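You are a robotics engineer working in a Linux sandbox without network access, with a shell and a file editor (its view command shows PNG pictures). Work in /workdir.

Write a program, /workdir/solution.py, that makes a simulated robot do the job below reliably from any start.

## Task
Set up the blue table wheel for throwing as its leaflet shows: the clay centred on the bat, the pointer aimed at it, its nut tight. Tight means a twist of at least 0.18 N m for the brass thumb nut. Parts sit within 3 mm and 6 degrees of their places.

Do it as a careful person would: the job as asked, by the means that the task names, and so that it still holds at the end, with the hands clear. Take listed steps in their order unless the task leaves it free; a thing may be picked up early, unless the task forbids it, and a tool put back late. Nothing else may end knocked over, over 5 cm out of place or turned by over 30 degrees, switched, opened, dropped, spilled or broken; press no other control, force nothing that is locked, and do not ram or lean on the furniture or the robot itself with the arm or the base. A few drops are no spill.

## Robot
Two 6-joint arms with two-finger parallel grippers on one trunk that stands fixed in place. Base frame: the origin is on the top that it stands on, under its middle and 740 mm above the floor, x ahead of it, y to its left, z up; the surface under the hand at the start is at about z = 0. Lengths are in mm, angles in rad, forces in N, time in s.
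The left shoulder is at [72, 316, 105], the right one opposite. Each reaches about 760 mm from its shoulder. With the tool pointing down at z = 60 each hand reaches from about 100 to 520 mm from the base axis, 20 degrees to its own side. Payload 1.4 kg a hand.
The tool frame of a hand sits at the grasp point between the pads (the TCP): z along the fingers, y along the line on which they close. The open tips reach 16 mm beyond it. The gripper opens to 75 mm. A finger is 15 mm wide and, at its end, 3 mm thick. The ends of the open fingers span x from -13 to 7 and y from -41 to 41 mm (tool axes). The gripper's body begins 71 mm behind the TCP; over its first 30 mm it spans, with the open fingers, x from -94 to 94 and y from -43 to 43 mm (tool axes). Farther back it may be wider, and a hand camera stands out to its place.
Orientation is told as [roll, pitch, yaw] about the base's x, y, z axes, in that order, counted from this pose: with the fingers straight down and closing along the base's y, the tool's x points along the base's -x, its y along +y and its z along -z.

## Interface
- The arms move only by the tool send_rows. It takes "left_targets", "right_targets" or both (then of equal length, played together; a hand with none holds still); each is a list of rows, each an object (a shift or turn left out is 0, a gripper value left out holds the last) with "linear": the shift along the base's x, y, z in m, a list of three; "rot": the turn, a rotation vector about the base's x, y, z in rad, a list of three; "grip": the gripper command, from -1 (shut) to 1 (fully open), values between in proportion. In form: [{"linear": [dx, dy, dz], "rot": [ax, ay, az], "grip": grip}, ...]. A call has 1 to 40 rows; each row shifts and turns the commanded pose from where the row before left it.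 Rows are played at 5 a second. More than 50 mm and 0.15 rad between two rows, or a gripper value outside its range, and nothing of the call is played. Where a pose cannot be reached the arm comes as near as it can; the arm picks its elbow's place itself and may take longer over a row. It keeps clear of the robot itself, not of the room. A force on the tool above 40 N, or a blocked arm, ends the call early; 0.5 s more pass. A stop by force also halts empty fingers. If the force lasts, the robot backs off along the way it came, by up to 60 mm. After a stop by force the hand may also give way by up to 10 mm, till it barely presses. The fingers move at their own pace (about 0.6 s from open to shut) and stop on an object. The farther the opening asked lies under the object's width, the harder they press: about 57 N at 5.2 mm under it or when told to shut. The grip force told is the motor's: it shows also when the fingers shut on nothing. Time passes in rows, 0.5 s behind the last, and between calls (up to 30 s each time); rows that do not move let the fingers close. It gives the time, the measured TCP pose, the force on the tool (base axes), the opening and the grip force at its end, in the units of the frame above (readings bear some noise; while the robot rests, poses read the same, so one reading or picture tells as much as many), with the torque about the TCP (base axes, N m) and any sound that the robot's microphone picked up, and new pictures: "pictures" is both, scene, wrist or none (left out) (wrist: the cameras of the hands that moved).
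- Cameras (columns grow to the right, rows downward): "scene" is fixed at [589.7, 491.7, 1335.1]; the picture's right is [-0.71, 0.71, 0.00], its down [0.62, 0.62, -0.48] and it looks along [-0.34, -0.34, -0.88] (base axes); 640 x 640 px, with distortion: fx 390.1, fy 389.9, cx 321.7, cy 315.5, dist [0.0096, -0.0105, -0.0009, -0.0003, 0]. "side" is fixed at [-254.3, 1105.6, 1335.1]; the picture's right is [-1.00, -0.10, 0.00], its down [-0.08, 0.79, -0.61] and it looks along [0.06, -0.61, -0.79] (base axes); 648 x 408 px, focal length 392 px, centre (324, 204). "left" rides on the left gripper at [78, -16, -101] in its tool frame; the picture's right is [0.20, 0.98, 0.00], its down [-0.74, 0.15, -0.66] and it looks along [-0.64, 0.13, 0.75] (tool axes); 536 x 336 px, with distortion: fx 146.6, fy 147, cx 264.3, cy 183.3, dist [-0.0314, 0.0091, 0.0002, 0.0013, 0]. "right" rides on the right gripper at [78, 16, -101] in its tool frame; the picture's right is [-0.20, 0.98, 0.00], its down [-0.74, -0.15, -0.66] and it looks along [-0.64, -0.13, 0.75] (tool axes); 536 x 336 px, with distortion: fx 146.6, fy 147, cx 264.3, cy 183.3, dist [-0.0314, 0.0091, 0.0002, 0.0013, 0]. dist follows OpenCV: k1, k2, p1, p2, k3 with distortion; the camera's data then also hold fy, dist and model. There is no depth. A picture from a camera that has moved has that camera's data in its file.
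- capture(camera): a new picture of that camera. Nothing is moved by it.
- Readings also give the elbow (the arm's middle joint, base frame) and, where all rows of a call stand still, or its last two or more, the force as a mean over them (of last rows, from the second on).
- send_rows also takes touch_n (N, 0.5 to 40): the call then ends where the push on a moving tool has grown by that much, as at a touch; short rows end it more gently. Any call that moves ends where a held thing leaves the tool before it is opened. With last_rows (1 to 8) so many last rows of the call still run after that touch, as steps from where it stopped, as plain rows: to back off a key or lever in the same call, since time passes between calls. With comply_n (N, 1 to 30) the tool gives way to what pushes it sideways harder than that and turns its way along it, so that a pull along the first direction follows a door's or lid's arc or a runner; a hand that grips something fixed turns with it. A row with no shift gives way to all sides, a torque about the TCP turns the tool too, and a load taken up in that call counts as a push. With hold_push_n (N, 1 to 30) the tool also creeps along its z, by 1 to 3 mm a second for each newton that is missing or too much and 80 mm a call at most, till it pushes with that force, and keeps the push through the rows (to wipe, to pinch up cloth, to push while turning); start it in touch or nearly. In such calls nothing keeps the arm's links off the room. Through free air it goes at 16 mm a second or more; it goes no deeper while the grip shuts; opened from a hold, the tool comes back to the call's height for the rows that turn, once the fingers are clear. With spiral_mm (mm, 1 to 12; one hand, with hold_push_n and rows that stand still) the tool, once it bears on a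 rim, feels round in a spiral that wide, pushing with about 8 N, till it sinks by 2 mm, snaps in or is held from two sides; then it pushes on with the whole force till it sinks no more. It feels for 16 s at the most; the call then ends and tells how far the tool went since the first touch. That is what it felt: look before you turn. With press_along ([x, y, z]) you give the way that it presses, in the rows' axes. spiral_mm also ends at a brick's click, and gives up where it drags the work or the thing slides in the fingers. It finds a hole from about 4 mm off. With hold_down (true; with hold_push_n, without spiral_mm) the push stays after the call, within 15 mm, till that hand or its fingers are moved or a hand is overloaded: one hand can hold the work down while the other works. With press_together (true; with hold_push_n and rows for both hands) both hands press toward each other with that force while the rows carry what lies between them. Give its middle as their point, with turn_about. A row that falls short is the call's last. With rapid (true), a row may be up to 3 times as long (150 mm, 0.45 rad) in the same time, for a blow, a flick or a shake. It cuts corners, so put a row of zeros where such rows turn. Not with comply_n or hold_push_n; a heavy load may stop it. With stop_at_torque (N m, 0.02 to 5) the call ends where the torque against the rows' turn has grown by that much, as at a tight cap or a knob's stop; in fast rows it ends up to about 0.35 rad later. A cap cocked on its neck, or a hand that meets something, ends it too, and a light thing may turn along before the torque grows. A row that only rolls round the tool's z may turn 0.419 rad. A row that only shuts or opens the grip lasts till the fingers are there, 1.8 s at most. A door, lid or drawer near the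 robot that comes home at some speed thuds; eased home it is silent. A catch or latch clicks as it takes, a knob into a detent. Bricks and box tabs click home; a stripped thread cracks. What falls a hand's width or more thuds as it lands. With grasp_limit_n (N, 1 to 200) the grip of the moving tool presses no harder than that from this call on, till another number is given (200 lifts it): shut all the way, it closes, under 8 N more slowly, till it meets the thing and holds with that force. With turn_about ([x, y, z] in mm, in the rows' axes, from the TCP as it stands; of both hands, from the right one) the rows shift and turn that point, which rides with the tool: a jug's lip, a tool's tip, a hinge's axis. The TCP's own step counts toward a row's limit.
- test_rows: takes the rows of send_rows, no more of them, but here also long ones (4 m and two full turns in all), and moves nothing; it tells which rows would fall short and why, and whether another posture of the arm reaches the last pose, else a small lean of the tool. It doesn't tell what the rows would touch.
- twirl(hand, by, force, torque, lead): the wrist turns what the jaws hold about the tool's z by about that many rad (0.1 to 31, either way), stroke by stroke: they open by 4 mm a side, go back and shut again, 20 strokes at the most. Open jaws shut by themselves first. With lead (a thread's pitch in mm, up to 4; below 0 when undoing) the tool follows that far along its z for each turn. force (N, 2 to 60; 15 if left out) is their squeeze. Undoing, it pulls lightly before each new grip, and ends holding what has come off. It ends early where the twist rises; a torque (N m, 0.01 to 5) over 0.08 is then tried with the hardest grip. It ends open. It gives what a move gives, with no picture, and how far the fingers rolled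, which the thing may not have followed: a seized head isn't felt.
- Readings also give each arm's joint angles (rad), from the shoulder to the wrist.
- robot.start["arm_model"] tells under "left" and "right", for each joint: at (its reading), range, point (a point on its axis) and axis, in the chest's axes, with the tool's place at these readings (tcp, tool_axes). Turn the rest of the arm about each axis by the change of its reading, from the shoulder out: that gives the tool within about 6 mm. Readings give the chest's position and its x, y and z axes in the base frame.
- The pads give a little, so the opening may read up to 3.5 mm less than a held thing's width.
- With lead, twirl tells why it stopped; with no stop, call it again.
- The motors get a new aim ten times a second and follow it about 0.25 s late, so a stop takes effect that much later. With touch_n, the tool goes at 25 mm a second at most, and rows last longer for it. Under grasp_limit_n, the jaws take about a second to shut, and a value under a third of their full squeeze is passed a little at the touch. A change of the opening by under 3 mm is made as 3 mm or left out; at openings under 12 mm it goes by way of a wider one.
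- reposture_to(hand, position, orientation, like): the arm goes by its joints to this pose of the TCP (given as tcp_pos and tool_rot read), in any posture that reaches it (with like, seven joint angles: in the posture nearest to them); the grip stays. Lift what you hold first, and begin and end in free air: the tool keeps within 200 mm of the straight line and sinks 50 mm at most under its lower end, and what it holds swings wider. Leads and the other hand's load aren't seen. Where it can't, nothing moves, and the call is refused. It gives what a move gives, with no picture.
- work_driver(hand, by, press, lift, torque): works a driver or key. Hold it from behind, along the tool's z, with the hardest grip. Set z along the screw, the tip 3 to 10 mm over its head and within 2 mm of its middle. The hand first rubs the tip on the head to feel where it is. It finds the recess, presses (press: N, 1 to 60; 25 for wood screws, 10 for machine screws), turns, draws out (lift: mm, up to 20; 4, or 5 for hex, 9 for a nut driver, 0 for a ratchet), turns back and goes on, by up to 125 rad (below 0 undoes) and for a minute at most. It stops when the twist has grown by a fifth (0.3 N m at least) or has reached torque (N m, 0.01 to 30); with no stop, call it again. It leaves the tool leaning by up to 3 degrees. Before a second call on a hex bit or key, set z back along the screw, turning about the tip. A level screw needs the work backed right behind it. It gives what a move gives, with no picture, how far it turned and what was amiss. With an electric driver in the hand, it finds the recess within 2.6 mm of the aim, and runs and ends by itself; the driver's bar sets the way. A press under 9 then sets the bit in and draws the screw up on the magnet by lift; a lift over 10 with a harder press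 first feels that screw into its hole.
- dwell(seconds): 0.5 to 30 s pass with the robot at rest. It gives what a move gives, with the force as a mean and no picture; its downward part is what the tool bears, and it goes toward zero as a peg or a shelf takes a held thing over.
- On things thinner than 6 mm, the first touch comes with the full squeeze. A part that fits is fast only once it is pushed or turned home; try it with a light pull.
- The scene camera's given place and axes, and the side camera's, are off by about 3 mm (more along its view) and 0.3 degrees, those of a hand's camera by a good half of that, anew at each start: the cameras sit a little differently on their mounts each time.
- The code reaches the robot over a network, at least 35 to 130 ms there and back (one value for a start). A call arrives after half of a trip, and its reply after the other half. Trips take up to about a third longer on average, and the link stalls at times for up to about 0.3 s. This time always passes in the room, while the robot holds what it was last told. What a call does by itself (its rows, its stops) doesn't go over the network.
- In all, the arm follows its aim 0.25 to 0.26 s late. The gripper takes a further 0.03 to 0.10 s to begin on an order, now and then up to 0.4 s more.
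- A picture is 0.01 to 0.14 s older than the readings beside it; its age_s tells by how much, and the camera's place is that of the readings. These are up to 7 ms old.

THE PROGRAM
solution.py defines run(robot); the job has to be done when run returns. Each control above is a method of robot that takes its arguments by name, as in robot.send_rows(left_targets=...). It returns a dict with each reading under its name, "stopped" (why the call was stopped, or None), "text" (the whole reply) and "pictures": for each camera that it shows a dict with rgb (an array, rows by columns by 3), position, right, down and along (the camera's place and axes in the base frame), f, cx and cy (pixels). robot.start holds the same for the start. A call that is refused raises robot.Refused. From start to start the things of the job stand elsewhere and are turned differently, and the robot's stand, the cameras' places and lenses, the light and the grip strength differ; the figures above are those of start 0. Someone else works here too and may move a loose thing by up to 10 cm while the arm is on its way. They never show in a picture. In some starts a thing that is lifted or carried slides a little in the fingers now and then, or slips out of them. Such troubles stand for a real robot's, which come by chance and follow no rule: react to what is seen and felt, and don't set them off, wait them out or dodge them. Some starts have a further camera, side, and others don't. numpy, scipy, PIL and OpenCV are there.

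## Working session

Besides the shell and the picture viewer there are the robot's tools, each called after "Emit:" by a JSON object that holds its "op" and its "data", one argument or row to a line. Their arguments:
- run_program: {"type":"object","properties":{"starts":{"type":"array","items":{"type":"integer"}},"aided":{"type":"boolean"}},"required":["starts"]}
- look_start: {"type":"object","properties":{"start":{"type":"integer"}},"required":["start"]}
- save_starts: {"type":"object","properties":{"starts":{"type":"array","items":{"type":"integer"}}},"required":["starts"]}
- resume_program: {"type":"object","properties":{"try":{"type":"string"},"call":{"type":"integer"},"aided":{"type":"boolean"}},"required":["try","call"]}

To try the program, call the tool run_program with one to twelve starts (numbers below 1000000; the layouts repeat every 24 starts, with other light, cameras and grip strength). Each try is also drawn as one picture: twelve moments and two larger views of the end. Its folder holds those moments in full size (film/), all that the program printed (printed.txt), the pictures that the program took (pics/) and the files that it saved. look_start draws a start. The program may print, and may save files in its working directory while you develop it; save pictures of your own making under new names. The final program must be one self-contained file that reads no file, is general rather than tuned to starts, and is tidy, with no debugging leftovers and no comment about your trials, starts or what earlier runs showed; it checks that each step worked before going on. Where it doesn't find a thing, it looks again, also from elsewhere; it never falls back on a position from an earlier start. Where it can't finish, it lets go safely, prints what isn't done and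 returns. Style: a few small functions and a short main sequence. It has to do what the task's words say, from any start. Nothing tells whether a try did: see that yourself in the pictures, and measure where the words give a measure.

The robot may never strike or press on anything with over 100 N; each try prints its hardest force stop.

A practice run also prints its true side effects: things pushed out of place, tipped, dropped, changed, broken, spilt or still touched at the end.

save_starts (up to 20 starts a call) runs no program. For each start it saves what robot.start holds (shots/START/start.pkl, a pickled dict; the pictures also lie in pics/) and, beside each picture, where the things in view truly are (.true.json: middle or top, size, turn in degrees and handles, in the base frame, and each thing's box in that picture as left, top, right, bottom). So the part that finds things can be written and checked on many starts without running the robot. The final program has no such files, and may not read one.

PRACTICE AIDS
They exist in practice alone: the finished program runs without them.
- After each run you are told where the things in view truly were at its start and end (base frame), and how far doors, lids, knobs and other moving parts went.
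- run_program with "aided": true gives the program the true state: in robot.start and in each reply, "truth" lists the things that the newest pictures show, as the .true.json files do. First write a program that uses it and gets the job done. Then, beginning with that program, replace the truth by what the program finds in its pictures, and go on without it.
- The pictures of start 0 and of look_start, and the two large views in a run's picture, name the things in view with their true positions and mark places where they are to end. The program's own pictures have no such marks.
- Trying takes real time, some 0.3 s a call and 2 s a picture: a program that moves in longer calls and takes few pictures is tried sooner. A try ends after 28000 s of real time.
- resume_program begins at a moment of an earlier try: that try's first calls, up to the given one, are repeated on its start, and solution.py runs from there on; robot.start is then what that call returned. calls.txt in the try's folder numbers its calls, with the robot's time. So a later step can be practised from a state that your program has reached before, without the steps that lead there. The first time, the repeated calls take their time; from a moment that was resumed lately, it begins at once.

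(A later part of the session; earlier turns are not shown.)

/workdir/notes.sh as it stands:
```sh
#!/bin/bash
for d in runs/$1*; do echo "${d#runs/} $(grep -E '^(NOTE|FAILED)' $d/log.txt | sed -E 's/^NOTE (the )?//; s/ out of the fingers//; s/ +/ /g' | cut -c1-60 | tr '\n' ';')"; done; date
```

Emit:
{"op": "run_program", "data": {
  "starts": [204,205,216,217,218,219,220,221,222,225,226,227]
}}

```text
start 204: the simulator could not run this start; take another

start 205: the program ran to its end; ended at 1333 s after 709 calls; force stops 0; side effects: none; picture: runs/053_start205/film.png
truly, at the start (base frame, mm): splash pan half middle [384.0, 354.0, 20.0], turned 4.0 degrees; splash pan half middle [380.0, 499.0, 20.0], turned 0.0 degrees; aluminium head middle [263.0, -112.0, 10.0], turned -90.0 degrees; small red bat middle [498.0, -102.0, 33.0], turned -90.0 degrees; stiff clay ball middle [250.0, -258.0, 22.0], turned -80.0 degrees; bat pin middle [347.0, -280.0, 29.0], turned -66.0 degrees; bat pin middle [388.0, -262.0, 29.0], turned -66.0 degrees; gauge post middle [433.0, -241.0, 72.0], turned -66.0 degrees; gauge pointer middle [556.0, 266.0, 8.0], turned -99.0 degrees; brass thumb nut middle [636.0, -198.0, 7.0], turned -65.0 degrees; pin rack middle [392.0, -260.0, 15.0], turned -66.0 degrees; blue bar die middle [416.0, -370.0, 5.0], turned -90.0 degrees; red strap die middle [338.0, -370.0, 5.0], turned -90.0 degrees; white piston middle [495.0, -370.0, 19.0], turned -90.0 degrees; banded barrel middle [360.0, -460.0, 37.0], turned -90.0 degrees; table wheel middle [380.0, 130.0, 56.0], turned -90.0 degrees
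truly, at the end (base frame, mm): splash pan half middle [318.0, 129.0, 86.0], turned 90.0 degrees; splash pan half middle [441.0, 131.0, 86.0], turned -90.0 degrees; aluminium head middle [380.0, 130.0, 104.0], turned -90.0 degrees; small red bat middle [380.0, 131.0, 119.0], turned -90.0 degrees; stiff clay ball middle [380.0, 130.0, 145.0], turned -81.0 degrees; bat pin middle [380.0, 73.0, 113.0], turned -61.0 degrees; gauge post middle [482.0, 28.0, 134.0], turned -50.0 degrees; gauge pointer middle [450.0, 59.0, 183.0], turned -44.0 degrees; brass thumb nut middle [482.0, 28.0, 198.0], turned -49.0 degrees; banded barrel middle [360.0, -460.0, 37.0], turned -90.0 degrees; red strap die middle [338.0, -370.0, 5.0], turned -90.0 degrees; die ring middle [265.0, -460.0, 7.0], turned -90.0 degrees; yellow coil die middle [260.0, -370.0, 5.0], turned -90.0 degrees; blue bar die middle [416.0, -370.0, 5.0], turned -90.0 degrees; clay slug middle [475.0, -455.0, 24.0], turned -90.0 degrees; pin rack middle [392.0, -260.0, 15.0], turned -66.0 degrees

start 216: the simulator could not run this start; take another

start 217: the simulator could not run this start; take another

start 218: the program ran to its end; ended at 1078 s after 573 calls; force stops 0; side effects: none; picture: runs/053_start218/film.png
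truly, at the start (base frame, mm): splash pan half middle [326.0, 354.0, 20.0], turned -1.0 degrees; splash pan half middle [376.0, 508.0, 20.0], turned 0.0 degrees; aluminium head middle [251.0, -102.0, 10.0], turned -82.0 degrees; small red bat middle [496.0, -98.0, 33.0], turned -89.0 degrees; stiff clay ball middle [274.0, -276.0, 22.0], turned -61.0 degrees; bat pin middle [363.0, -255.0, 29.0], turned -83.0 degrees; bat pin middle [408.0, -249.0, 29.0], turned -83.0 degrees; gauge post middle [458.0, -243.0, 72.0], turned -83.0 degrees; gauge pointer middle [493.0, 351.0, 8.0], turned -90.0 degrees; brass thumb nut middle [552.0, -217.0, 7.0], turned -70.0 degrees; pin rack middle [413.0, -249.0, 15.0], turned -83.0 degrees; blue bar die middle [416.0, -370.0, 5.0], turned -90.0 degrees; red strap die middle [338.0, -370.0, 5.0], turned -90.0 degrees; white piston middle [495.0, -370.0, 19.0], turned -90.0 degrees; banded barrel middle [360.0, -460.0, 37.0], turned -90.0 degrees; table wheel middle [380.0, 130.0, 56.0], turned -90.0 degrees
truly, at the end (base frame, mm): splash pan half middle [318.0, 129.0, 86.0], turned 90.0 degrees; splash pan half middle [441.0, 131.0, 86.0], turned -90.0 degrees; aluminium head middle [380.0, 130.0, 104.0], turned -90.0 degrees; small red bat middle [380.0, 131.0, 119.0], turned -90.0 degrees; stiff clay ball middle [380.0, 131.0, 145.0], turned -56.0 degrees; bat pin middle [380.0, 73.0, 113.0], turned -74.0 degrees; gauge post middle [482.0, 29.0, 134.0], turned -46.0 degrees; gauge pointer middle [450.0, 61.0, 183.0], turned -46.0 degrees; brass thumb nut middle [481.0, 30.0, 198.0], turned -115.0 degrees; banded barrel middle [360.0, -460.0, 37.0], turned -90.0 degrees; red strap die middle [338.0, -370.0, 5.0], turned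 -90.0 degrees; die ring middle [265.0, -460.0, 7.0], turned -90.0 degrees; yellow coil die middle [260.0, -370.0, 5.0], turned -90.0 degrees; blue bar die middle [416.0, -370.0, 5.0], turned -90.0 degrees; clay slug middle [475.0, -455.0, 24.0], turned -90.0 degrees; white piston middle [495.0, -370.0, 19.0], turned -90.0 degrees

start 219: the program ran to its end; ended at 1260 s after 652 calls; force stops 0; side effects: none; picture: runs/053_start219/film.png
truly, at the start (base frame, mm): splash pan half middle [333.0, 362.0, 20.0], turned 0.0 degrees; splash pan half middle [380.0, 499.0, 20.0], turned 0.0 degrees; aluminium head middle [285.0, -93.0, 10.0], turned -84.0 degrees; small red bat middle [498.0, -102.0, 33.0], turned -90.0 degrees; stiff clay ball middle [193.0, -249.0, 22.0], turned -77.0 degrees; bat pin middle [351.0, -238.0, 29.0], turned -82.0 degrees; bat pin middle [396.0, -232.0, 29.0], turned -82.0 degrees; gauge post middle [445.0, -225.0, 72.0], turned -82.0 degrees; gauge pointer middle [545.0, 324.0, 8.0], turned -90.0 degrees; brass thumb nut middle [587.0, -234.0, 7.0], turned -84.0 degrees; pin rack middle [401.0, -231.0, 15.0], turned -82.0 degrees; blue bar die middle [416.0, -370.0, 5.0], turned -90.0 degrees; red strap die middle [338.0, -370.0, 5.0], turned -90.0 degrees; white piston middle [495.0, -370.0, 19.0], turned -90.0 degrees; table wheel middle [380.0, 130.0, 56.0], turned -90.0 degrees; banded barrel middle [360.0, -460.0, 37.0], turned -90.0 degrees
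truly, at the end (base frame, mm): splash pan half middle [319.0, 129.0, 86.0], turned 90.0 degrees; splash pan half middle [442.0, 130.0, 86.0], turned -90.0 degrees; aluminium head middle [380.0, 130.0, 104.0], turned -90.0 degrees; small red bat middle [380.0, 131.0, 119.0], turned -90.0 degrees; stiff clay ball middle [381.0, 131.0, 145.0], turned -108.0 degrees; bat pin middle [380.0, 73.0, 113.0], turned -60.0 degrees; gauge post middle [482.0, 28.0, 134.0], turned -47.0 degrees; gauge pointer middle [450.0, 60.0, 183.0], turned -45.0 degrees; brass thumb nut middle [482.0, 28.0, 198.0], turned -150.0 degrees; banded barrel middle [360.0, -460.0, 37.0], turned -90.0 degrees; red strap die middle [338.0, -370.0, 5.0], turned -90.0 degrees; die ring middle [265.0, -460.0, 7.0], turned -90.0 degrees; yellow coil die middle [260.0, -370.0, 5.0], turned -90.0 degrees; blue bar die middle [416.0, -370.0, 5.0], turned -90.0 degrees; clay slug middle [475.0, -455.0, 24.0], turned -90.0 degrees; white piston middle [495.0, -370.0, 19.0], turned -90.0 degrees

start 220: the program ran to its end; ended at 1110 s after 566 calls; force stops 0; side effects: none; picture: runs/053_start220/film.png
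truly, at the start (base frame, mm): splash pan half middle [327.0, 449.0, 20.0], turned 1.0 degrees; splash pan half middle [378.0, 606.0, 20.0], turned 0.0 degrees; aluminium head middle [236.0, -6.0, 10.0], turned -87.0 degrees; small red bat middle [489.0, -3.0, 33.0], turned -90.0 degrees; stiff clay ball middle [165.0, -147.0, 22.0], turned -82.0 degrees; bat pin middle [339.0, -138.0, 29.0], turned -100.0 degrees; bat pin middle [384.0, -146.0, 29.0], turned -100.0 degrees; gauge post middle [433.0, -154.0, 72.0], turned -100.0 degrees; gauge pointer middle [544.0, 421.0, 8.0], turned -76.0 degrees; brass thumb nut middle [645.0, -67.0, 7.0], turned -91.0 degrees; table wheel middle [380.0, 230.0, 56.0], turned -90.0 degrees; banded barrel middle [360.0, -360.0, 37.0], turned -90.0 degrees; blue bar die middle [416.0, -270.0, 5.0], turned -90.0 degrees; red strap die middle [338.0, -270.0, 5.0], turned -90.0 degrees; clay slug middle [475.0, -355.0, 24.0], turned -90.0 degrees; white piston middle [495.0, -270.0, 19.0], turned -90.0 degrees
truly, at the end (base frame, mm): splash pan half middle [319.0, 229.0, 86.0], turned 90.0 degrees; splash pan half middle [441.0, 229.0, 86.0], turned -90.0 degrees; aluminium head middle [380.0, 230.0, 104.0], turned -90.0 degrees; small red bat middle [381.0, 229.0, 119.0], turned -90.0 degrees; stiff clay ball middle [380.0, 229.0, 145.0], turned -22.0 degrees; bat pin middle [380.0, 172.0, 113.0], turned -91.0 degrees; gauge post middle [482.0, 129.0, 134.0], turned -45.0 degrees; gauge pointer middle [451.0, 160.0, 183.0], turned -45.0 degrees; brass thumb nut middle [482.0, 129.0, 198.0], turned -147.0 degrees; banded barrel middle [360.0, -360.0, 37.0], turned -90.0 degrees; die ring middle [265.0, -360.0, 7.0], turned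 -90.0 degrees; clay slug middle [475.0, -355.0, 24.0], turned -90.0 degrees; red strap die middle [338.0, -270.0, 5.0], turned -90.0 degrees; table wheel middle [380.0, 230.0, 56.0], turned -90.0 degrees; yellow coil die middle [260.0, -270.0, 5.0], turned -90.0 degrees; blue bar die middle [416.0, -270.0, 5.0], turned -90.0 degrees

start 221: the program ran to its end; ended at 1205 s after 593 calls; force stops 0; side effects: none; picture: runs/053_start221/film.png
truly, at the start (base frame, mm): splash pan half middle [391.0, 334.0, 20.0], turned -1.0 degrees; splash pan half middle [384.0, 488.0, 20.0], turned 3.0 degrees; aluminium head middle [282.0, -92.0, 10.0], turned -94.0 degrees; small red bat middle [495.0, -101.0, 33.0], turned -86.0 degrees; stiff clay ball middle [145.0, -181.0, 22.0], turned -106.0 degrees; bat pin middle [338.0, -233.0, 29.0], turned -95.0 degrees; bat pin middle [383.0, -237.0, 29.0], turned -95.0 degrees; gauge post middle [433.0, -241.0, 72.0], turned -95.0 degrees; gauge pointer middle [568.0, 395.0, 8.0], turned -90.0 degrees; brass thumb nut middle [646.0, -128.0, 7.0], turned -81.0 degrees; pin rack middle [388.0, -237.0, 15.0], turned -95.0 degrees; blue bar die middle [416.0, -370.0, 5.0], turned -90.0 degrees; red strap die middle [338.0, -370.0, 5.0], turned -90.0 degrees; white piston middle [495.0, -370.0, 19.0], turned -90.0 degrees; banded barrel middle [360.0, -460.0, 37.0], turned -90.0 degrees; table wheel middle [380.0, 130.0, 56.0], turned -90.0 degrees
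truly, at the end (base frame, mm): splash pan half middle [319.0, 129.0, 86.0], turned 90.0 degrees; splash pan half middle [440.0, 130.0, 86.0], turned -90.0 degrees; aluminium head middle [380.0, 130.0, 104.0], turned -89.0 degrees; small red bat middle [381.0, 130.0, 119.0], turned -89.0 degrees; stiff clay ball middle [381.0, 130.0, 145.0], turned -53.0 degrees; bat pin middle [382.0, 72.0, 113.0], turned -61.0 degrees; gauge post middle [482.0, 29.0, 134.0], turned -44.0 degrees; gauge pointer middle [450.0, 60.0, 183.0], turned -46.0 degrees; brass thumb nut middle [481.0, 29.0, 198.0], turned -140.0 degrees; banded barrel middle [360.0, -460.0, 37.0], turned -90.0 degrees; red strap die middle [338.0, -370.0, 5.0], turned -90.0 degrees; die ring middle [265.0, -460.0, 7.0], turned -90.0 degrees; yellow coil die middle [260.0, -370.0, 5.0], turned -90.0 degrees; blue bar die middle [416.0, -370.0, 5.0], turned -90.0 degrees; clay slug middle [475.0, -455.0, 24.0], turned -90.0 degrees; white piston middle [495.0, -370.0, 19.0], turned -90.0 degrees

start 222: the program ran to its end; ended at 1346 s after 661 calls; force stops 0; side effects: none; picture: runs/053_start222/film.png
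truly, at the start (base frame, mm): splash pan half middle [363.0, 348.0, 20.0], turned 1.0 degrees; splash pan half middle [365.0, 500.0, 20.0], turned 3.0 degrees; aluminium head middle [280.0, -113.0, 10.0], turned -91.0 degrees; small red bat middle [490.0, -113.0, 33.0], turned -85.0 degrees; stiff clay ball middle [235.0, -239.0, 22.0], turned -78.0 degrees; bat pin middle [352.0, -249.0, 29.0], turned -107.0 degrees; bat pin middle [395.0, -261.0, 29.0], turned -107.0 degrees; gauge post middle [443.0, -276.0, 72.0], turned -107.0 degrees; gauge pointer middle [557.0, 417.0, 8.0], turned -122.0 degrees; brass thumb nut middle [629.0, -205.0, 7.0], turned -101.0 degrees; pin rack middle [400.0, -263.0, 15.0], turned -107.0 degrees; blue bar die middle [416.0, -370.0, 5.0], turned -90.0 degrees; red strap die middle [338.0, -370.0, 5.0], turned -90.0 degrees; white piston middle [495.0, -370.0, 19.0], turned -90.0 degrees; table wheel middle [380.0, 130.0, 56.0], turned -90.0 degrees; banded barrel middle [360.0, -460.0, 37.0], turned -90.0 degrees
truly, at the end (base frame, mm): splash pan half middle [319.0, 129.0, 86.0], turned 90.0 degrees; splash pan half middle [440.0, 130.0, 86.0], turned -90.0 degrees; aluminium head middle [380.0, 130.0, 104.0], turned -91.0 degrees; small red bat middle [380.0, 132.0, 119.0], turned -90.0 degrees; stiff clay ball middle [379.0, 131.0, 145.0], turned -80.0 degrees; bat pin middle [380.0, 73.0, 113.0], turned -60.0 degrees; gauge post middle [482.0, 28.0, 134.0], turned -49.0 degrees; gauge pointer middle [450.0, 60.0, 183.0], turned -45.0 degrees; brass thumb nut middle [481.0, 29.0, 198.0], turned -90.0 degrees; banded barrel middle [360.0, -460.0, 37.0], turned -90.0 degrees; red strap die middle [338.0, -370.0, 5.0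], turned -90.0 degrees; die ring middle [265.0, -460.0, 7.0], turned -90.0 degrees; yellow coil die middle [260.0, -370.0, 5.0], turned -90.0 degrees; blue bar die middle [416.0, -370.0, 5.0], turned -90.0 degrees; clay slug middle [475.0, -455.0, 24.0], turned -90.0 degrees; pin rack middle [400.0, -263.0, 15.0], turned -107.0 degrees

start 225: the program ran to its end; ended at 1262 s after 632 calls; force stops 0; side effects: none; picture: runs/053_start225/film.png
truly, at the start (base frame, mm): splash pan half middle [334.0, 455.0, 20.0], turned 0.0 degrees; splash pan half middle [380.0, 599.0, 20.0], turned 0.0 degrees; aluminium head middle [290.0, -19.0, 10.0], turned -89.0 degrees; small red bat middle [488.0, 1.0, 33.0], turned -95.0 degrees; stiff clay ball middle [186.0, -160.0, 22.0], turned -78.0 degrees; bat pin middle [351.0, -148.0, 29.0], turned -97.0 degrees; bat pin middle [396.0, -154.0, 29.0], turned -97.0 degrees; gauge post middle [445.0, -160.0, 72.0], turned -97.0 degrees; gauge pointer middle [522.0, 447.0, 8.0], turned -85.0 degrees; brass thumb nut middle [630.0, -73.0, 7.0], turned -93.0 degrees; banded barrel middle [360.0, -360.0, 37.0], turned -90.0 degrees; blue bar die middle [416.0, -270.0, 5.0], turned -90.0 degrees; red strap die middle [338.0, -270.0, 5.0], turned -90.0 degrees; clay slug middle [475.0, -355.0, 24.0], turned -90.0 degrees; white piston middle [495.0, -270.0, 19.0], turned -90.0 degrees; pin rack middle [400.0, -154.0, 15.0], turned -97.0 degrees
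truly, at the end (base frame, mm): splash pan half middle [319.0, 229.0, 86.0], turned 90.0 degrees; splash pan half middle [440.0, 231.0, 86.0], turned -90.0 degrees; aluminium head middle [380.0, 230.0, 104.0], turned -90.0 degrees; small red bat middle [379.0, 230.0, 119.0], turned -90.0 degrees; stiff clay ball middle [379.0, 231.0, 145.0], turned 5.0 degrees; bat pin middle [380.0, 172.0, 113.0], turned -90.0 degrees; gauge post middle [481.0, 129.0, 134.0], turned -44.0 degrees; gauge pointer middle [450.0, 160.0, 183.0], turned -45.0 degrees; brass thumb nut middle [481.0, 129.0, 198.0], turned -160.0 degrees; banded barrel middle [360.0, -360.0, 37.0], turned -90.0 degrees; die ring middle [265.0, -360.0, 7.0], turned -90.0 degrees; clay slug middle [475.0, -355.0, 24.0], turned -90.0 degrees; red strap die middle [338.0, -270.0, 5.0], turned -90.0 degrees; yellow coil die middle [260.0, -270.0, 5.0], turned -90.0 degrees; table wheel middle [380.0, 230.0, 56.0], turned -90.0 degrees; blue bar die middle [416.0, -270.0, 5.0], turned -90.0 degrees

start 226: the simulator could not run this start; take another

start 227: the program ran to its end; ended at 1196 s after 595 calls; force stops 0; side effects: none; picture: runs/053_start227/film.png
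truly, at the start (base frame, mm): splash pan half middle [332.0, 439.0, 20.0], turned 2.0 degrees; splash pan half middle [370.0, 592.0, 20.0], turned -5.0 degrees; aluminium head middle [317.0, -14.0, 10.0], turned -89.0 degrees; small red bat middle [494.0, 3.0, 33.0], turned -90.0 degrees; stiff clay ball middle [274.0, -164.0, 22.0], turned -65.0 degrees; bat pin middle [353.0, -145.0, 29.0], turned -99.0 degrees; bat pin middle [398.0, -152.0, 29.0], turned -99.0 degrees; gauge post middle [447.0, -160.0, 72.0], turned -99.0 degrees; gauge pointer middle [509.0, 434.0, 8.0], turned -113.0 degrees; brass thumb nut middle [575.0, -156.0, 7.0], turned -67.0 degrees; banded barrel middle [360.0, -360.0, 37.0], turned -90.0 degrees; blue bar die middle [416.0, -270.0, 5.0], turned -90.0 degrees; red strap die middle [338.0, -270.0, 5.0], turned -90.0 degrees; clay slug middle [475.0, -355.0, 24.0], turned -90.0 degrees; white piston middle [495.0, -270.0, 19.0], turned -90.0 degrees; pin rack middle [403.0, -153.0, 15.0], turned -99.0 degrees
truly, at the end (base frame, mm): splash pan half middle [319.0, 230.0, 86.0], turned 90.0 degrees; splash pan half middle [441.0, 230.0, 86.0], turned -90.0 degrees; aluminium head middle [380.0, 230.0, 104.0], turned -90.0 degrees; small red bat middle [380.0, 230.0, 119.0], turned -89.0 degrees; stiff clay ball middle [381.0, 230.0, 145.0], turned -21.0 degrees; bat pin middle [381.0, 172.0, 113.0], turned -90.0 degrees; gauge post middle [482.0, 129.0, 134.0], turned -44.0 degrees; gauge pointer middle [450.0, 160.0, 183.0], turned -45.0 degrees; brass thumb nut middle [482.0, 129.0, 198.0], turned -129.0 degrees; banded barrel middle [360.0, -360.0, 37.0], turned -90.0 degrees; die ring middle [265.0, -360.0, 7.0], turned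 -90.0 degrees; clay slug middle [475.0, -355.0, 24.0], turned -90.0 degrees; table wheel middle [380.0, 230.0, 56.0], turned -90.0 degrees; red strap die middle [338.0, -270.0, 5.0], turned -90.0 degrees; yellow coil die middle [260.0, -270.0, 5.0], turned -90.0 degrees; blue bar die middle [416.0, -270.0, 5.0], turned -90.0 degrees
```

```bash
cd /workdir && ./notes.sh 053
```

```text
053_start204 
053_start205 off its seat [ 1.71 -0.98 -0.32 0.57 0.98 -0.43] -0.4;
053_start216 
053_start217 
053_start218 
053_start219 off its seat [-1.68 1.37 -0.42 -0.77 -0.58 0.28] -0.4;
053_start220 off its seat [-1.28 -0.41 -0.9 0.33 -0.49 -0.11] -0.9;
053_start221 no clear way for the left arm;
053_start222 pan is not where it was;off its seat [-1.66 0.36 -0.8 -0.01 -0.28 0.07] -0.8;
053_start225 off its seat [-1.95 0.52 -1.04 0.49 -1.02 0.72] -1.0;
053_start226 
053_start227 
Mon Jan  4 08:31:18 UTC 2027
```

```bash
cd /workdir; for r in 204 216 217 226; do echo "== $r: $(ls runs/053_start$r | tr '\n' ' ')"; grep STEP runs/053_start$r/log.txt | tail -1; tail -2 runs/053_start$r/log.txt | cut -c1-200; ls -l --time-style=full-iso runs/053_start$r/log.txt | cut -c30-80; ls -ltr --time-style=full-iso runs/053_start$r/ov | sed -n 2p | cut -c30-80; done; ls -l --time-style=full-iso runs/053*/log.txt | cut -c30-110; free -m; df -h . /tmp | tail -2
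```

```text
== 204: log.txt ov pics printed.txt solution.py 
      cand pan [383. 557.   0.   0.   0. -45.] 0.6 0.58 3
      cand pan [371. 530.   0.   0.   0.   0.] 0.59 0.74 3
 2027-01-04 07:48:50.273133835 +0000 runs/053_start
7 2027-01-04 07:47:53.417131437 +0000 004.jpg
== 216: log.txt ov pics printed.txt solution.py 
      cand pan [374. 557.   0.   0.   0. -60.] 0.6 0.55 3
      cand pan [377. 554.   0.   0.   0.  45.] 0.59 0.63 2
 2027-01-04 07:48:51.997133907 +0000 runs/053_start
23 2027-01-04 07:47:54.762374150 +0000 004.jpg
== 217: log.txt ov pics printed.txt solution.py 
      cand pan [380. 383.   0.   0.   0. -30.] 0.66 0.69 3
      cand pan [383. 557.   0.   0.   0.  30.] 0.64 0.58 3
 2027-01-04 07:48:50.941133863 +0000 runs/053_start
0 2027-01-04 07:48:05.141246463 +0000 004.jpg
== 226: log.txt ov pics printed.txt solution.py 
      cand pan [350. 554.   0.   0.   0. -30.] 0.64 0.6 3
      cand pan [356. 551.   0.   0.   0.  15.] 0.63 0.75 3
 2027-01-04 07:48:50.197133831 +0000 runs/053_start
9 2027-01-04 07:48:01.981836964 +0000 004.jpg
26 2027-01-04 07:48:50.273133835 +0000 runs/053_start204/log.txt
83 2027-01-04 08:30:18.657238791 +0000 runs/053_start205/log.txt
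23 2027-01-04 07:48:51.997133907 +0000 runs/053_start216/log.txt
88 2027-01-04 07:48:50.941133863 +0000 runs/053_start217/log.txt
76 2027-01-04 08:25:04.673225547 +0000 runs/053_start218/log.txt
98 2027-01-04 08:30:58.841240485 +0000 runs/053_start219/log.txt
86 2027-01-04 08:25:20.349226208 +0000 runs/053_start220/log.txt
42 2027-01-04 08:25:28.837226566 +0000 runs/053_start221/log.txt
61 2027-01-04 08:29:52.673237695 +0000 runs/053_start222/log.txt
08 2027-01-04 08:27:11.589230900 +0000 runs/053_start225/log.txt
88 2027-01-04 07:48:50.197133831 +0000 runs/053_start226/log.txt
10 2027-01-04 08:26:07.413228194 +0000 runs/053_start227/log.txt
               total        used        free      shared  buff/cache   available
Mem:            3984         387        3590          13         260        3596
Swap:              0           0           0
/dev/vda        252G   15G   67G  19% /
/dev/vda        252G   15G   67G  19% /
```

```bash
cd /workdir && ls && wc -l src/*.py && cat build.py && free -m && ls runs | tail -15
```

```text
a0.py
a1.py
a2.py
a3.py
a4.py
b1.py
b2.py
b3.py
ba.py
ba0.pkl
ba1.pkl
ba2.pkl
ba2.py
ba3.py
base0.py
build.py
c0.py
c1.py
c2.py
c3.py
cm.py
cm2.py
d1.py
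d2.py
d3.py
d4.py
devhook.py
devlib.py
dv.py
e1.py
e2.py
e3.py
e4.py
ed.py
f1.py
f2.py
f3.py
fb.py
ff.py
fin.py
fin2.py
fin3.py
fin4.py
fz.py
g1.py
g2.py
g3.py
g4.py
h0.py
h1.py
h1a.out
h2.py
h3.py
h4.py
h5.py
h6.py
ha_a.out
ha_b.out
hb_a.out
hb_b.out
hd_045_start107.pkl
hd_046_start112.pkl
hs.py
k0.py
kfit.py
kin.py
lf.py
lf2.py
lg.sh
lg2.sh
lg3.sh
lg4.sh
lg5.sh
lg6.sh
lg7.sh
m1.py
m1a.out
m2.py
m3.py
m4.py
m5.py
mL.pkl
m_035_start111.pkl
m_035_start77.pkl
m_035_start90.pkl
m_035_start92.pkl
m_035_start96.pkl
m_035_start97.pkl
models0.py
mont.py
notes.sh
o1.out
o1_old.out
o2.out
o2_old.out
o3.py
ortho.py
ovm.py
p1.py
p2.py
p3.py
p4.py
pics
q1.py
r1.py
rp.py
runs
s1.out
s1.py
s2.py
s3.py
s3_0.pkl
s3_1.pkl
s4.py
s5.py
s5_0.pkl
s5_1.pkl
s6.py
s7.py
shots
sl.py
solution.py
src
src_v1
src_v2
src_v3
src_v4
src_v5
src_v6
src_v7
st1.py
st2.py
st2a.out
st2b.out
st3.py
st3a.out
st3b.out
start0
survey.py
t1.py
t2.py
t3.py
t4.py
t5.py
t6.py
t7.out
t7.py
t7a.out
t7b.out
t8.out
t8.py
t8a.out
t9.py
tbl.py
v
x1.py
x10.py
x11.py
x12.py
x13.py
x14.py
x2.py
x3.py
x4.py
x5.py
x6.py
x7.py
x8.py
x9.py
xdrop.py
zm.py
  103 src/10_poses.py
  162 src/20_shapes.py
   82 src/30_kinematics.py
   99 src/40_belief.py
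  225 src/50_vision.py
  277 src/60_arm.py
  220 src/70_cell.py
  206 src/75_grasps.py
  445 src/80_handling.py
  142 src/85_nut.py
   59 src/90_main.py
 2020 total
import glob,sys,re
def source(upto='99'): return ''.join(open(f).read() for f in sorted(glob.glob('/workdir/src/[0-9]*.py')) if f.split('/')[-1][:2]<=upto)
if __name__=='__main__':
    s=source().rstrip()+'\n'
    if not sys.argv[1:]:
        s=s.replace("except Failed as trouble:\n            log('NOTE', trouble)\n","except Failed:\n")
        s=re.sub(r'(?m)^ *log\(.*\n','',s)
    for f in sys.argv[1:]: s+='\n\n'+open(f).read()
    open('/workdir/solution.py','w').write(s); compile(s,'solution.py','exec'); print(len(s.splitlines()),'lines')
               total        used        free      shared  buff/cache   available
Mem:            3984         370        3620          13         234        3614
Swap:              0           0           0
052_start213
052_start214
052_start215
053_start204
053_start205
053_start216
053_start217
053_start218
053_start219
053_start220
053_start221
053_start222
053_start225
053_start226
053_start227
```

```bash
cd /workdir && python build.py && sed -n 1,450p solution.py
```

```text
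2000 lines
"""Sets up the blue table wheel in the order of its leaflet.

The edges of the parts' models are matched in the hand cameras' pictures. One
Kalman filter gathers from them where each part is and how far each arm truly
lies from its readings. Lengths are in mm, angles in rad, forces in N.
"""
import contextlib
import copy
import functools
import itertools
from typing import NamedTuple

import cv2
import numpy as np
from numpy.linalg import inv, norm
from scipy.spatial import ConvexHull
from scipy.spatial.distance import cdist
from scipy.spatial.transform import Rotation

DEG = np.pi / 180
X, Y, Z = np.eye(3)


class Failed(Exception):
    """A step did not work."""


class Lost(Failed):
    """A thing is not where it was taken to be."""

    def __init__(self, thing, how):
        super().__init__(f'the {thing.name} {how}')
        self.thing = thing


# ---------------------------------------------------------------------- poses

def pose(shift=(0, 0, 0), turn=(0, 0, 0)):
    T = np.eye(4)
    T[:3, :3] = cv2.Rodrigues(np.array(turn, float))[0]
    T[:3, 3] = shift
    return T


def step(v):
    return pose(v[:3], v[3:])


def spin(angle, axis=Z):
    return pose(turn=angle * axis)


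def lifted(T, height):
    return pose(height * Z) @ T


def offset(A, B):
    """Shift and rotation vector, in the base's axes, that lead from A to B."""
    turn = Rotation.from_matrix(B[:3, :3] @ A[:3, :3].T).as_rotvec()
    return np.r_[B[:3, 3] - A[:3, 3], turn]


def apart(A, B):
    return norm(offset(A, B) * [1, 1, 1, 80, 80, 80])


def shifted(T, v):
    """The pose that the offset v leads to."""
    return pose(T[:3, 3] + v[:3], v[3:]) @ pose(-T[:3, 3]) @ T


def between(A, B, share):
    return shifted(A, share * offset(A, B))


def place(T, points):
    return points @ T[:3, :3].T + T[:3, 3]


def adjoint(T):
    """Carries a small motion from T's own axes to those that T is given in."""
    A = np.zeros((6, 6))
    A[:3, :3] = A[3:, 3:] = T[:3, :3]
    A[:3, 3:] = np.cross(T[:3, 3], T[:3, :3].T).T
    return A


def unit(v):
    return v / (norm(v, axis=-1, keepdims=True) + 1e-9)


def turns(n):
    return np.arange(n) * 2 * np.pi / n


DOWN = spin(np.pi, Y)


def tool(point, heading, tilt, lean=0.0):
    """The tool with its fingers tilted from straight down toward a heading."""
    return pose(point, heading * Z) @ spin(lean, X) @ spin(-tilt, Y) @ DOWN


# --------------------------------------------------------------------- shapes

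def lathe(profile, x=0, y=0, sides=24):
    a = np.linspace(0, 2 * np.pi, sides, endpoint=False)
    return np.array([(x + r * np.cos(t), y + r * np.sin(t), z) for r, z in profile for t in a])


def rod(r, z0, z1, x=0, y=0, sides=24):
    return lathe([(r, z0), (r, z1)], x, y, sides)


def half_lathe(profile, sides):
    return np.array([(r * np.cos(t), r * np.sin(t), z) for r, z in profile
                     for t in np.linspace(1 / r, np.pi - 1 / r, sides + 1)])


def block(hx, hy, z0, z1, x=0, y=0):
    return np.array(list(itertools.product((x - hx, x + hx), (y - hy, y + hy), (z0, z1))), float)


def edge_points(a, b, normals):
    """Rows of a point on the edge, the stretch it stands for and both faces' normals."""
    n = int(norm(b - a) / 2.5) + 1
    return [np.r_[a + (b - a) * (k + 0.5) / n, (b - a) / n, normals] for k in range(n)]


class Solid:
    """The convex hull of some points, less convex holes."""

    def __init__(self, points, *holes):
        hull = ConvexHull(points)
        self.planes = hull.equations[np.unique(hull.equations.round(4) + 0.0, axis=0, return_index=True)[1]]
        self.middle = (points.min(0) + points.max(0)) / 2
        self.radius = norm(points - self.middle, axis=1).max()
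        self.holes = [Solid(hole) for hole in holes]
        normal, rows = hull.equations[:, :3], []
        for i, (corners, neighbours) in enumerate(zip(hull.simplices, hull.neighbors)):
            for k, j in enumerate(neighbours):
                if j > i and normal[i] @ normal[j] < 0.99999:
                    rows += edge_points(*points[np.delete(corners, k)], np.r_[normal[i], normal[j]])
        self.edges = np.array(rows)
        rims = []
        for hole in self.holes:
            E = hole.edges
            rims.append(E[((E[:, 6:9] * E[:, 9:]).sum(1) < 0.8) & (self.depth(E[:, :3]) < 0.1)]
                        * np.repeat([1, -1], 6))
            hole.planes = hole.planes[norm(hole.planes[:, None] - self.planes, axis=2).min(1) > 1e-3]
        E = np.vstack([self.edges] + rims)
        self.edges = E[self.gap(E[:, :3]) < 0.1]

    def depth(self, points):
        return (points @ self.planes[:, :3].T + self.planes[:, 3]).max(1)

    def gap(self, points):
        """At most the distance from each point to the solid; negative inside it."""
        return np.max([self.depth(points)] + [-hole.depth(points) for hole in self.holes], 0)

    def span(self, eye, rays, grow):
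        slope = rays @ self.planes[:, :3].T
        slope[np.abs(slope) < 1e-9] = 1e-9
        t = (grow - self.planes[:, 3] - self.planes[:, :3] @ eye) / slope
        return np.where(slope < 0, t, 0).max(1), np.where(slope > 0, t, 1).min(1)

    def hides(self, eye, points, grow):
        """Which of the points can't be seen from the eye."""
        hidden = crosses(eye, points, self.middle, self.radius + 3)
        if hidden.any():
            rays = points[hidden] - eye
            enter, leave = self.span(eye, rays, grow)
            inside = np.minimum(leave, 1) - np.maximum(enter, 0)
            for hole in self.holes:
                a, b = hole.span(eye, rays, 0.1)
                inside -= (np.minimum(b, leave) - np.maximum(a, enter)).clip(0)
            hidden[hidden] = inside * norm(rays, axis=1) > 0.2
        return hidden


def crosses(eye, points, middle, radius):
    """Which lines from the eye to the points pass through a ball."""
    rays = points - eye
    t = (rays @ (middle - eye) / (rays ** 2).sum(1)).clip(0, 1)
    return norm(eye + rays * t[:, None] - middle, axis=1) < radius


class Shape:
    def __init__(self, *solids, edges=None, grow=-0.05):
        self.solids, self.grow = solids, grow
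        self.edges = np.vstack([s.edges for s in solids]) if edges is None else edges
        points = np.vstack([s.edges[:, :3] for s in solids])
        self.middle = (points.min(0) + points.max(0)) / 2
        self.radius = norm(points - self.middle, axis=1).max()
        self.large = self.radius > 70
        self.points = points[np.unique((points / 8).round(), axis=0, return_index=True)[1]]

    def hides(self, eye, points):
        hidden = crosses(eye, points, self.middle, self.radius + 3)
        if hidden.any():
            hidden[hidden] = np.any([solid.hides(eye, points[hidden], self.grow) for solid in self.solids], 0)
        return hidden


DECK = 66.3
SOCKET = pose((101.9, -101.9, 0), np.pi / 4 * Z)


def wheel_shape():
    corner = [8 * np.array([np.cos(a) * np.cos(e), np.sin(a) * np.cos(e), np.sin(e)])
              for a, e in itertools.product(np.linspace(0, np.pi / 2, 4), repeat=2)]
    body = np.array([(i * (117 + x), j * (117 + y), h) for i in (1, -1) for j in (1, -1)
                     for x, y, z in corner for h in (DECK - 8 + z, 8 - z)])
    pegs = [Solid(lathe([(4, DECK), (4, 80), (2.5, 82)], i * 55.2, j * 75.6))
            for i in (1, -1) for j in (1, -1)]
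    return Shape(Solid(body), *pegs,
                 Solid(lathe([(20, DECK), (20, 81.3), (19, 82.3)], sides=32)), Solid(rod(14, 82.3, 94.3)),
                 Solid(np.vstack([block(6, 10.5, 94.3, 110.5), block(5, 10.5, 94.3, 112)])),
                 Solid(place(SOCKET, block(11.8, 11.8, DECK, 96.3)), place(SOCKET, block(6.5, 6.5, DECK, 96.3))))


def pan_shape():
    return Shape(Solid(half_lathe([(114.6, 0), (122, 40)], 48),
                       lathe([(111.3, 3.6), (118.1, 40)], sides=96), rod(24.4, 0, 5)),
                 Solid(half_lathe([(28.3, 3.6), (28.3, 19.6)], 16), rod(24.4, 3.6, 19.6, sides=32)),
                 *[Solid(rod(8.7, 3.6, 18, i * 75.7, 55.4), rod(4.75, 3.6, 18, i * 75.7, 55.4)) for i in (1, -1)])


def disc(r, z0, z1, finger_hole, finger_x, pin_hole, *holes):
    return Solid(rod(r, z0, z1, sides=96), *holes,
                 *[rod(finger_hole, z0, z1, x=i * finger_x, sides=32) for i in (1, -1)],
                 *[rod(pin_hole, z0, z1, y=i * 58.1, sides=16) for i in (1, -1)])


def finger_shape(side):
    """One finger, its pad in the plane y = 0, with the two edges that stand out in pictures."""
    flip = np.array([1, side, 1])
    levels = [np.array([(x0, 0, z), (7.1, 0, z), (7.1, thick, z), (x0 + slant, thick, z)]) * flip
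              for z, x0, thick, slant in ((16, -3.5, 2.6, 0), (-12, -28, 7.4, 8), (-50, -62, 25, 30), (-75, -88, 30, 0))]
    lines = [[(7.0, 3.0, 13), (7.1, 7.4, -12), (7.3, 18.2, -38)],
             [(-7.1, -0.2, 12), (-29.3, 1.0, -12), (-54.3, 2.8, -40)]]
    edges = [row for line in np.array(lines) * flip for a, b in zip(line, line[1:])
             for row in edge_points(a, b, np.zeros(6))]
    return Shape(*[Solid(np.vstack(pair)) for pair in zip(levels, levels[1:])], edges=np.array(edges), grow=1.2)


SHAPES = {
    'wheel': wheel_shape(),
    'pan': pan_shape(),
    'head': Shape(disc(75, 11.4, 20, 14, 36, 3.5, block(6.5, 11, 11.4, 20)), Solid(rod(20, 0, 11.4))),
    'bat': Shape(disc(78, 0, 9, 13.2, 50.2, 6.85)),
    'rack': Shape(Solid(block(70, 22, 0, 30)), Solid(block(6, 6, 30, 114, x=45))),
    'bare rack': Shape(Solid(block(70, 22, 0, 30), block(6.5, 6.5, 4, 30, x=45), *[rod(3.5, 10, 30, x, sides=12) for x in (-50, -5)])),
    'pin': Shape(Solid(lathe([(6, 0), (6, 8.5), (4.5, 10)])), Solid(rod(3, -12, 0, sides=16))),
    'ball': Shape(Solid(lathe([(21.5, 0), (24.3, 4.1), (25.5, 8.2), (26, 13)] +
                              [(26 * np.cos(e), 20.4 + 23.8 * np.sin(e)) for e in np.linspace(0, 1.45, 10)], sides=32))),
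    'post': Shape(Solid(block(6, 6, 1.7, 110.3)), Solid(block(4, 4, 110.3, 122.5)), Solid(rod(2.8, 122.5, 136, sides=16))),
    'pointer': Shape(Solid(block(11, 11, 0, 14.8), block(4.5, 4.5, 0, 14.8)), Solid(block(32.3, 6, 0.5, 9.4, x=43.3)),
                     Solid(np.vstack([block(0, 6, 2, 8, x=75.6), block(0, 0.5, 5, 6, x=100)]))),
    'nut': Shape(Solid(rod(13.2, 4, 14.2, sides=32), rod(3.1, 4, 14.2, sides=16)), Solid(rod(7, 0, 4))),
}
FINGERS = {side: finger_shape(side) for side in (1, -1)}
PALM = Shape(Solid(block(50, 75, -200, -62, x=-43)), edges=np.zeros((0, 12)))


# ----------------------------------------------------------------- kinematics

LOWER = np.array([-2.583, -1.536, 0.035, -1.536, 0.035, -2.059])
UPPER = np.array([3.019, 2.059, 3.054, 1.536, 3.107, 2.059])
STRAIGHT = np.array([0, 0, np.pi / 2, 0, np.pi / 2, 0])
FLANGE = pose((166.3, 0, -44), np.pi / 2 * Y)
MASSES = [(1, (0, 0, 132), 1.4), (2, (120, 0, 55), 1.0), (3, (50, 0, 40), 0.45),
          (4, (10, 0, 0), 0.4), (6, (-35, 0, -90), 0.7)]


class Chain:
    """The joints of one arm; sign is 1 for the right arm and -1 for the left."""

    def __init__(self, sign):
        self.sign = sign
        self.links = np.array([(60, -300 * sign, 105), (20, 0, 0), (0, 0, 264), (245, 0, 60), (74, 0, 0), (0, 0, 0)])
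        self.axes = np.array([sign * Z, Y, Y, Y, -sign * Z, sign * X])

    def frames(self, q):
        """The frames of the six joints and of the tool."""
        F = list(itertools.accumulate(map(pose, self.links, self.axes * (q - STRAIGHT)[:, None]), np.matmul))
        return np.array(F + [F[-1] @ FLANGE])

    def screws(self, F):
        """The motion that each joint gives, one to a column."""
        axes = (F[:6, :3, :3] @ self.axes[:, :, None])[:, :, 0]
        return np.c_[np.cross(F[:6, :3, 3], axes), axes].T

    def loads(self, F, payload):
        """The torque of gravity on each joint, in N m."""
        screws, torque = self.screws(F), np.zeros(6)
        for link, point, mass in MASSES + [(6, *payload)]:
            x, y, _ = place(F[link], np.array(point))
            torque[:link + 1] -= 9.8e-3 * mass * (np.array([0, 0, 1, y, -x, 0]) @ screws)[:link + 1]
        return torque

    def joints(self, T):
        """The joint angles for a pose of the tool, and how far they are from their limits."""
        x, y, z = T[:3, 3] - 44 * T[:3, 0] - 166.3 * T[:3, 2] - self.links[0]
        heading = np.arctan2(y, x)
        M = spin(-heading) @ T
        yaw, pitch = np.arcsin(np.clip(M[1, 2], -1, 1)), np.arctan2(-M[2, 2], M[0, 2])
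        M = spin(-yaw) @ spin(-pitch, Y) @ M
        out, up = np.hypot(x, y) - 20 - 74 * np.cos(pitch), z + 74 * np.sin(pitch)
        forearm, reach = np.hypot(245, 60), np.hypot(out, up)
        bend = np.arccos(np.clip((reach ** 2 - 264 ** 2 - forearm ** 2) / (2 * 264 * forearm), -1, 1))
        shoulder = np.arctan2(out, up) - np.arctan2(forearm * np.sin(bend), 264 + forearm * np.cos(bend))
        elbow = bend + np.arctan2(60, 245)
        q = np.array([self.sign * heading, shoulder, elbow, pitch + np.pi / 2 - shoulder - elbow,
                      np.pi / 2 - self.sign * yaw, self.sign * np.arctan2(M[2, 1], M[1, 1])])
        return q, min((q - LOWER).min(), (UPPER - q).min(), (264 + forearm - reach) / 100)

    def within_range(self, T):
        """The pose at T's place that is turned just so far that no joint comes to its stop."""
        for _ in range(3):
            near = self.frames(self.joints(T)[0].clip(LOWER + 0.005, UPPER - 0.005))[6]
            T = pose(T[:3, 3] - near[:3, 3]) @ near
        return T


@functools.lru_cache
def hand_balls(opening, sign):
    """Balls (x, y, z, r) in the tool frame that fill the fingers, the palm and the camera."""
    balls = []
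    for side in (1, -1):
        for z, x0, x1, thick in ((14.5, -2, 5.5, 3), (8, -9, 5, 4), (0, -16, 4.5, 5.3), (-12, -25, 3.5, 7.4),
                                 (-25, -34, 1, 13), (-38, -44, -2, 18), (-52, -68, -7, 28)):
            count = 2 + int((x1 - x0) / max(thick, 6))
            balls += [(x, side * (opening + thick) / 2, z, thick / 2) for x in np.linspace(x0, x1, count)]
        balls += [(x, side * y, -74, 15) for x in (-10, -44, -78) for y in (12, max(36, opening / 2 + 14))]
    balls += [(x, sign * x / 5, -109, 6) for x in (0, 20, 40, 60)] + [(85.5, sign * 17.6, -109, 16)]
    return np.array(balls + [(-44, 0, -105, 33), (-44, 0, -140, 33), (-44, 0, -175, 36)])


ARM_BALLS = {2: np.array([(x, 0, 60, 36) for x in range(0, 250, 50)]),
             3: np.array([(0, 0, 0, 42), (37, 0, 40, 38), (74, 0, 55, 40)])}


def place_balls(T, balls):
    return np.c_[place(T, balls[:, :3]), balls[:, 3]]


# ----------------------------------------------------------------- the filter

SURPRISE = np.array([2, 2, 2, 0.01, 0.01, 0.01])
SLIDE = np.array([2, 0.1, 2, 0.005, 0.1, 0.005])
TURNED = np.array([0, 0, 0, 0, 0, 0.08])


class Belief:
    """Small corrections to all poses and to both arms' models, with their covariance."""

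    def __init__(self):
        self.mean, self.cov = np.zeros(0), np.zeros((0, 0))

    def add(self, sigma):
        n = len(self.mean)
        self.mean, self.cov = np.pad(self.mean, (0, len(sigma))), np.pad(self.cov, (0, len(sigma)))
        index = np.arange(n, n + len(sigma))
        self.fade(index, 0, sigma)
        return index

    def fade(self, index, keep, sigma):
        """Keeps this share of what is known about some corrections."""
        self.mean[index] *= keep
        self.cov[index] *= np.reshape(keep, (-1, 1))
        self.cov[:, index] *= keep
        self.cov[index, index] += (1 - np.square(keep)) * np.square(sigma)

    def learn(self, H, error, sigma):
        """Takes in that H times the change of the corrections is the error, give or take sigma."""
        gain = self.cov @ H.T @ inv(H @ self.cov @ H.T + np.diag(np.square(sigma)))
        self.mean = self.mean + gain @ error
        self.cov = self.cov - gain @ H @ self.cov


class Body:
    """Something with a pose, on the table or riding on a parent."""

    def __init__(self, belief, T, sigma=(), parent=None, shape=None, name=''):
        self.belief, self.T, self.parent, self.shape, self.name = belief, T, parent, shape, name
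        self.index, self.faint = belief.add(sigma), False

    @property
    def local(self):
        return self.T @ step(self.belief.mean[self.index]) if len(self.index) else self.T

    @property
    def pose(self):
        return self.parent.pose @ self.local if self.parent else self.local

    @property
    def middle(self):
        return place(self.pose, self.shape.middle)

    @property
    def held(self):
        return isinstance(self.parent, Arm)

    def jacobian(self):
        J = self.parent.jacobian() if self.parent else np.zeros((6, len(self.belief.mean)))
        if len(self.index):
            J[:, self.index] += adjoint(self.pose)
        return J

    def motion_against(self, other):
        """How the corrections move this body against another, in this body's axes."""
        return adjoint(inv(self.pose)) @ (self.jacobian() - (other.jacobian() if other else 0))

    def put(self, T, sigma, parent=None):
        """Forgets the old pose for a new one, given against the parent."""
        self.T, self.parent = T, parent
        self.belief.fade(self.index, 0, sigma)

    def attach(self, parent):
        """From now on the body rides on the parent, where it is."""
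        belief, F = self.belief, np.eye(len(self.belief.mean))
        F[self.index] = self.motion_against(parent)
        self.T, self.parent = (inv(parent.pose) if parent else np.eye(4)) @ self.pose, parent
        belief.mean[self.index] = 0
        belief.cov = F @ belief.cov @ F.T

    @property
    def slack(self):
        """How far the body may have moved unnoticed, and the frame in whose axes that is told."""
        return (SLIDE, self.parent.pose @ pose(8 * Z)) if self.held else (SURPRISE, self.pose)

    def spread(self, sigma, frame):
        A = adjoint(inv(self.pose) @ frame)
        return A * np.square(sigma) @ A.T

    def loosen(self, sigma, frame):
        """The body may have moved by about sigma in the frame's axes."""
        self.belief.cov[np.ix_(self.index, self.index)] += self.spread(sigma, frame)

    def settle(self, T, sigma, frame, other=None):
        """The body is known to lie at T against the other, give or take sigma in the frame's axes."""
        H = adjoint(inv(frame) @ self.pose) @ self.motion_against(other)
        self.belief.learn(H, offset(np.eye(4), inv(frame) @ T @ inv(self.pose) @ frame), sigma)


# --------------------------------------------------------------------- vision

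SEEN = 0.35  # the least share of a thing's edges that must be found in a picture
THERE = 0.45  # the share that shows it to be still in its place
```

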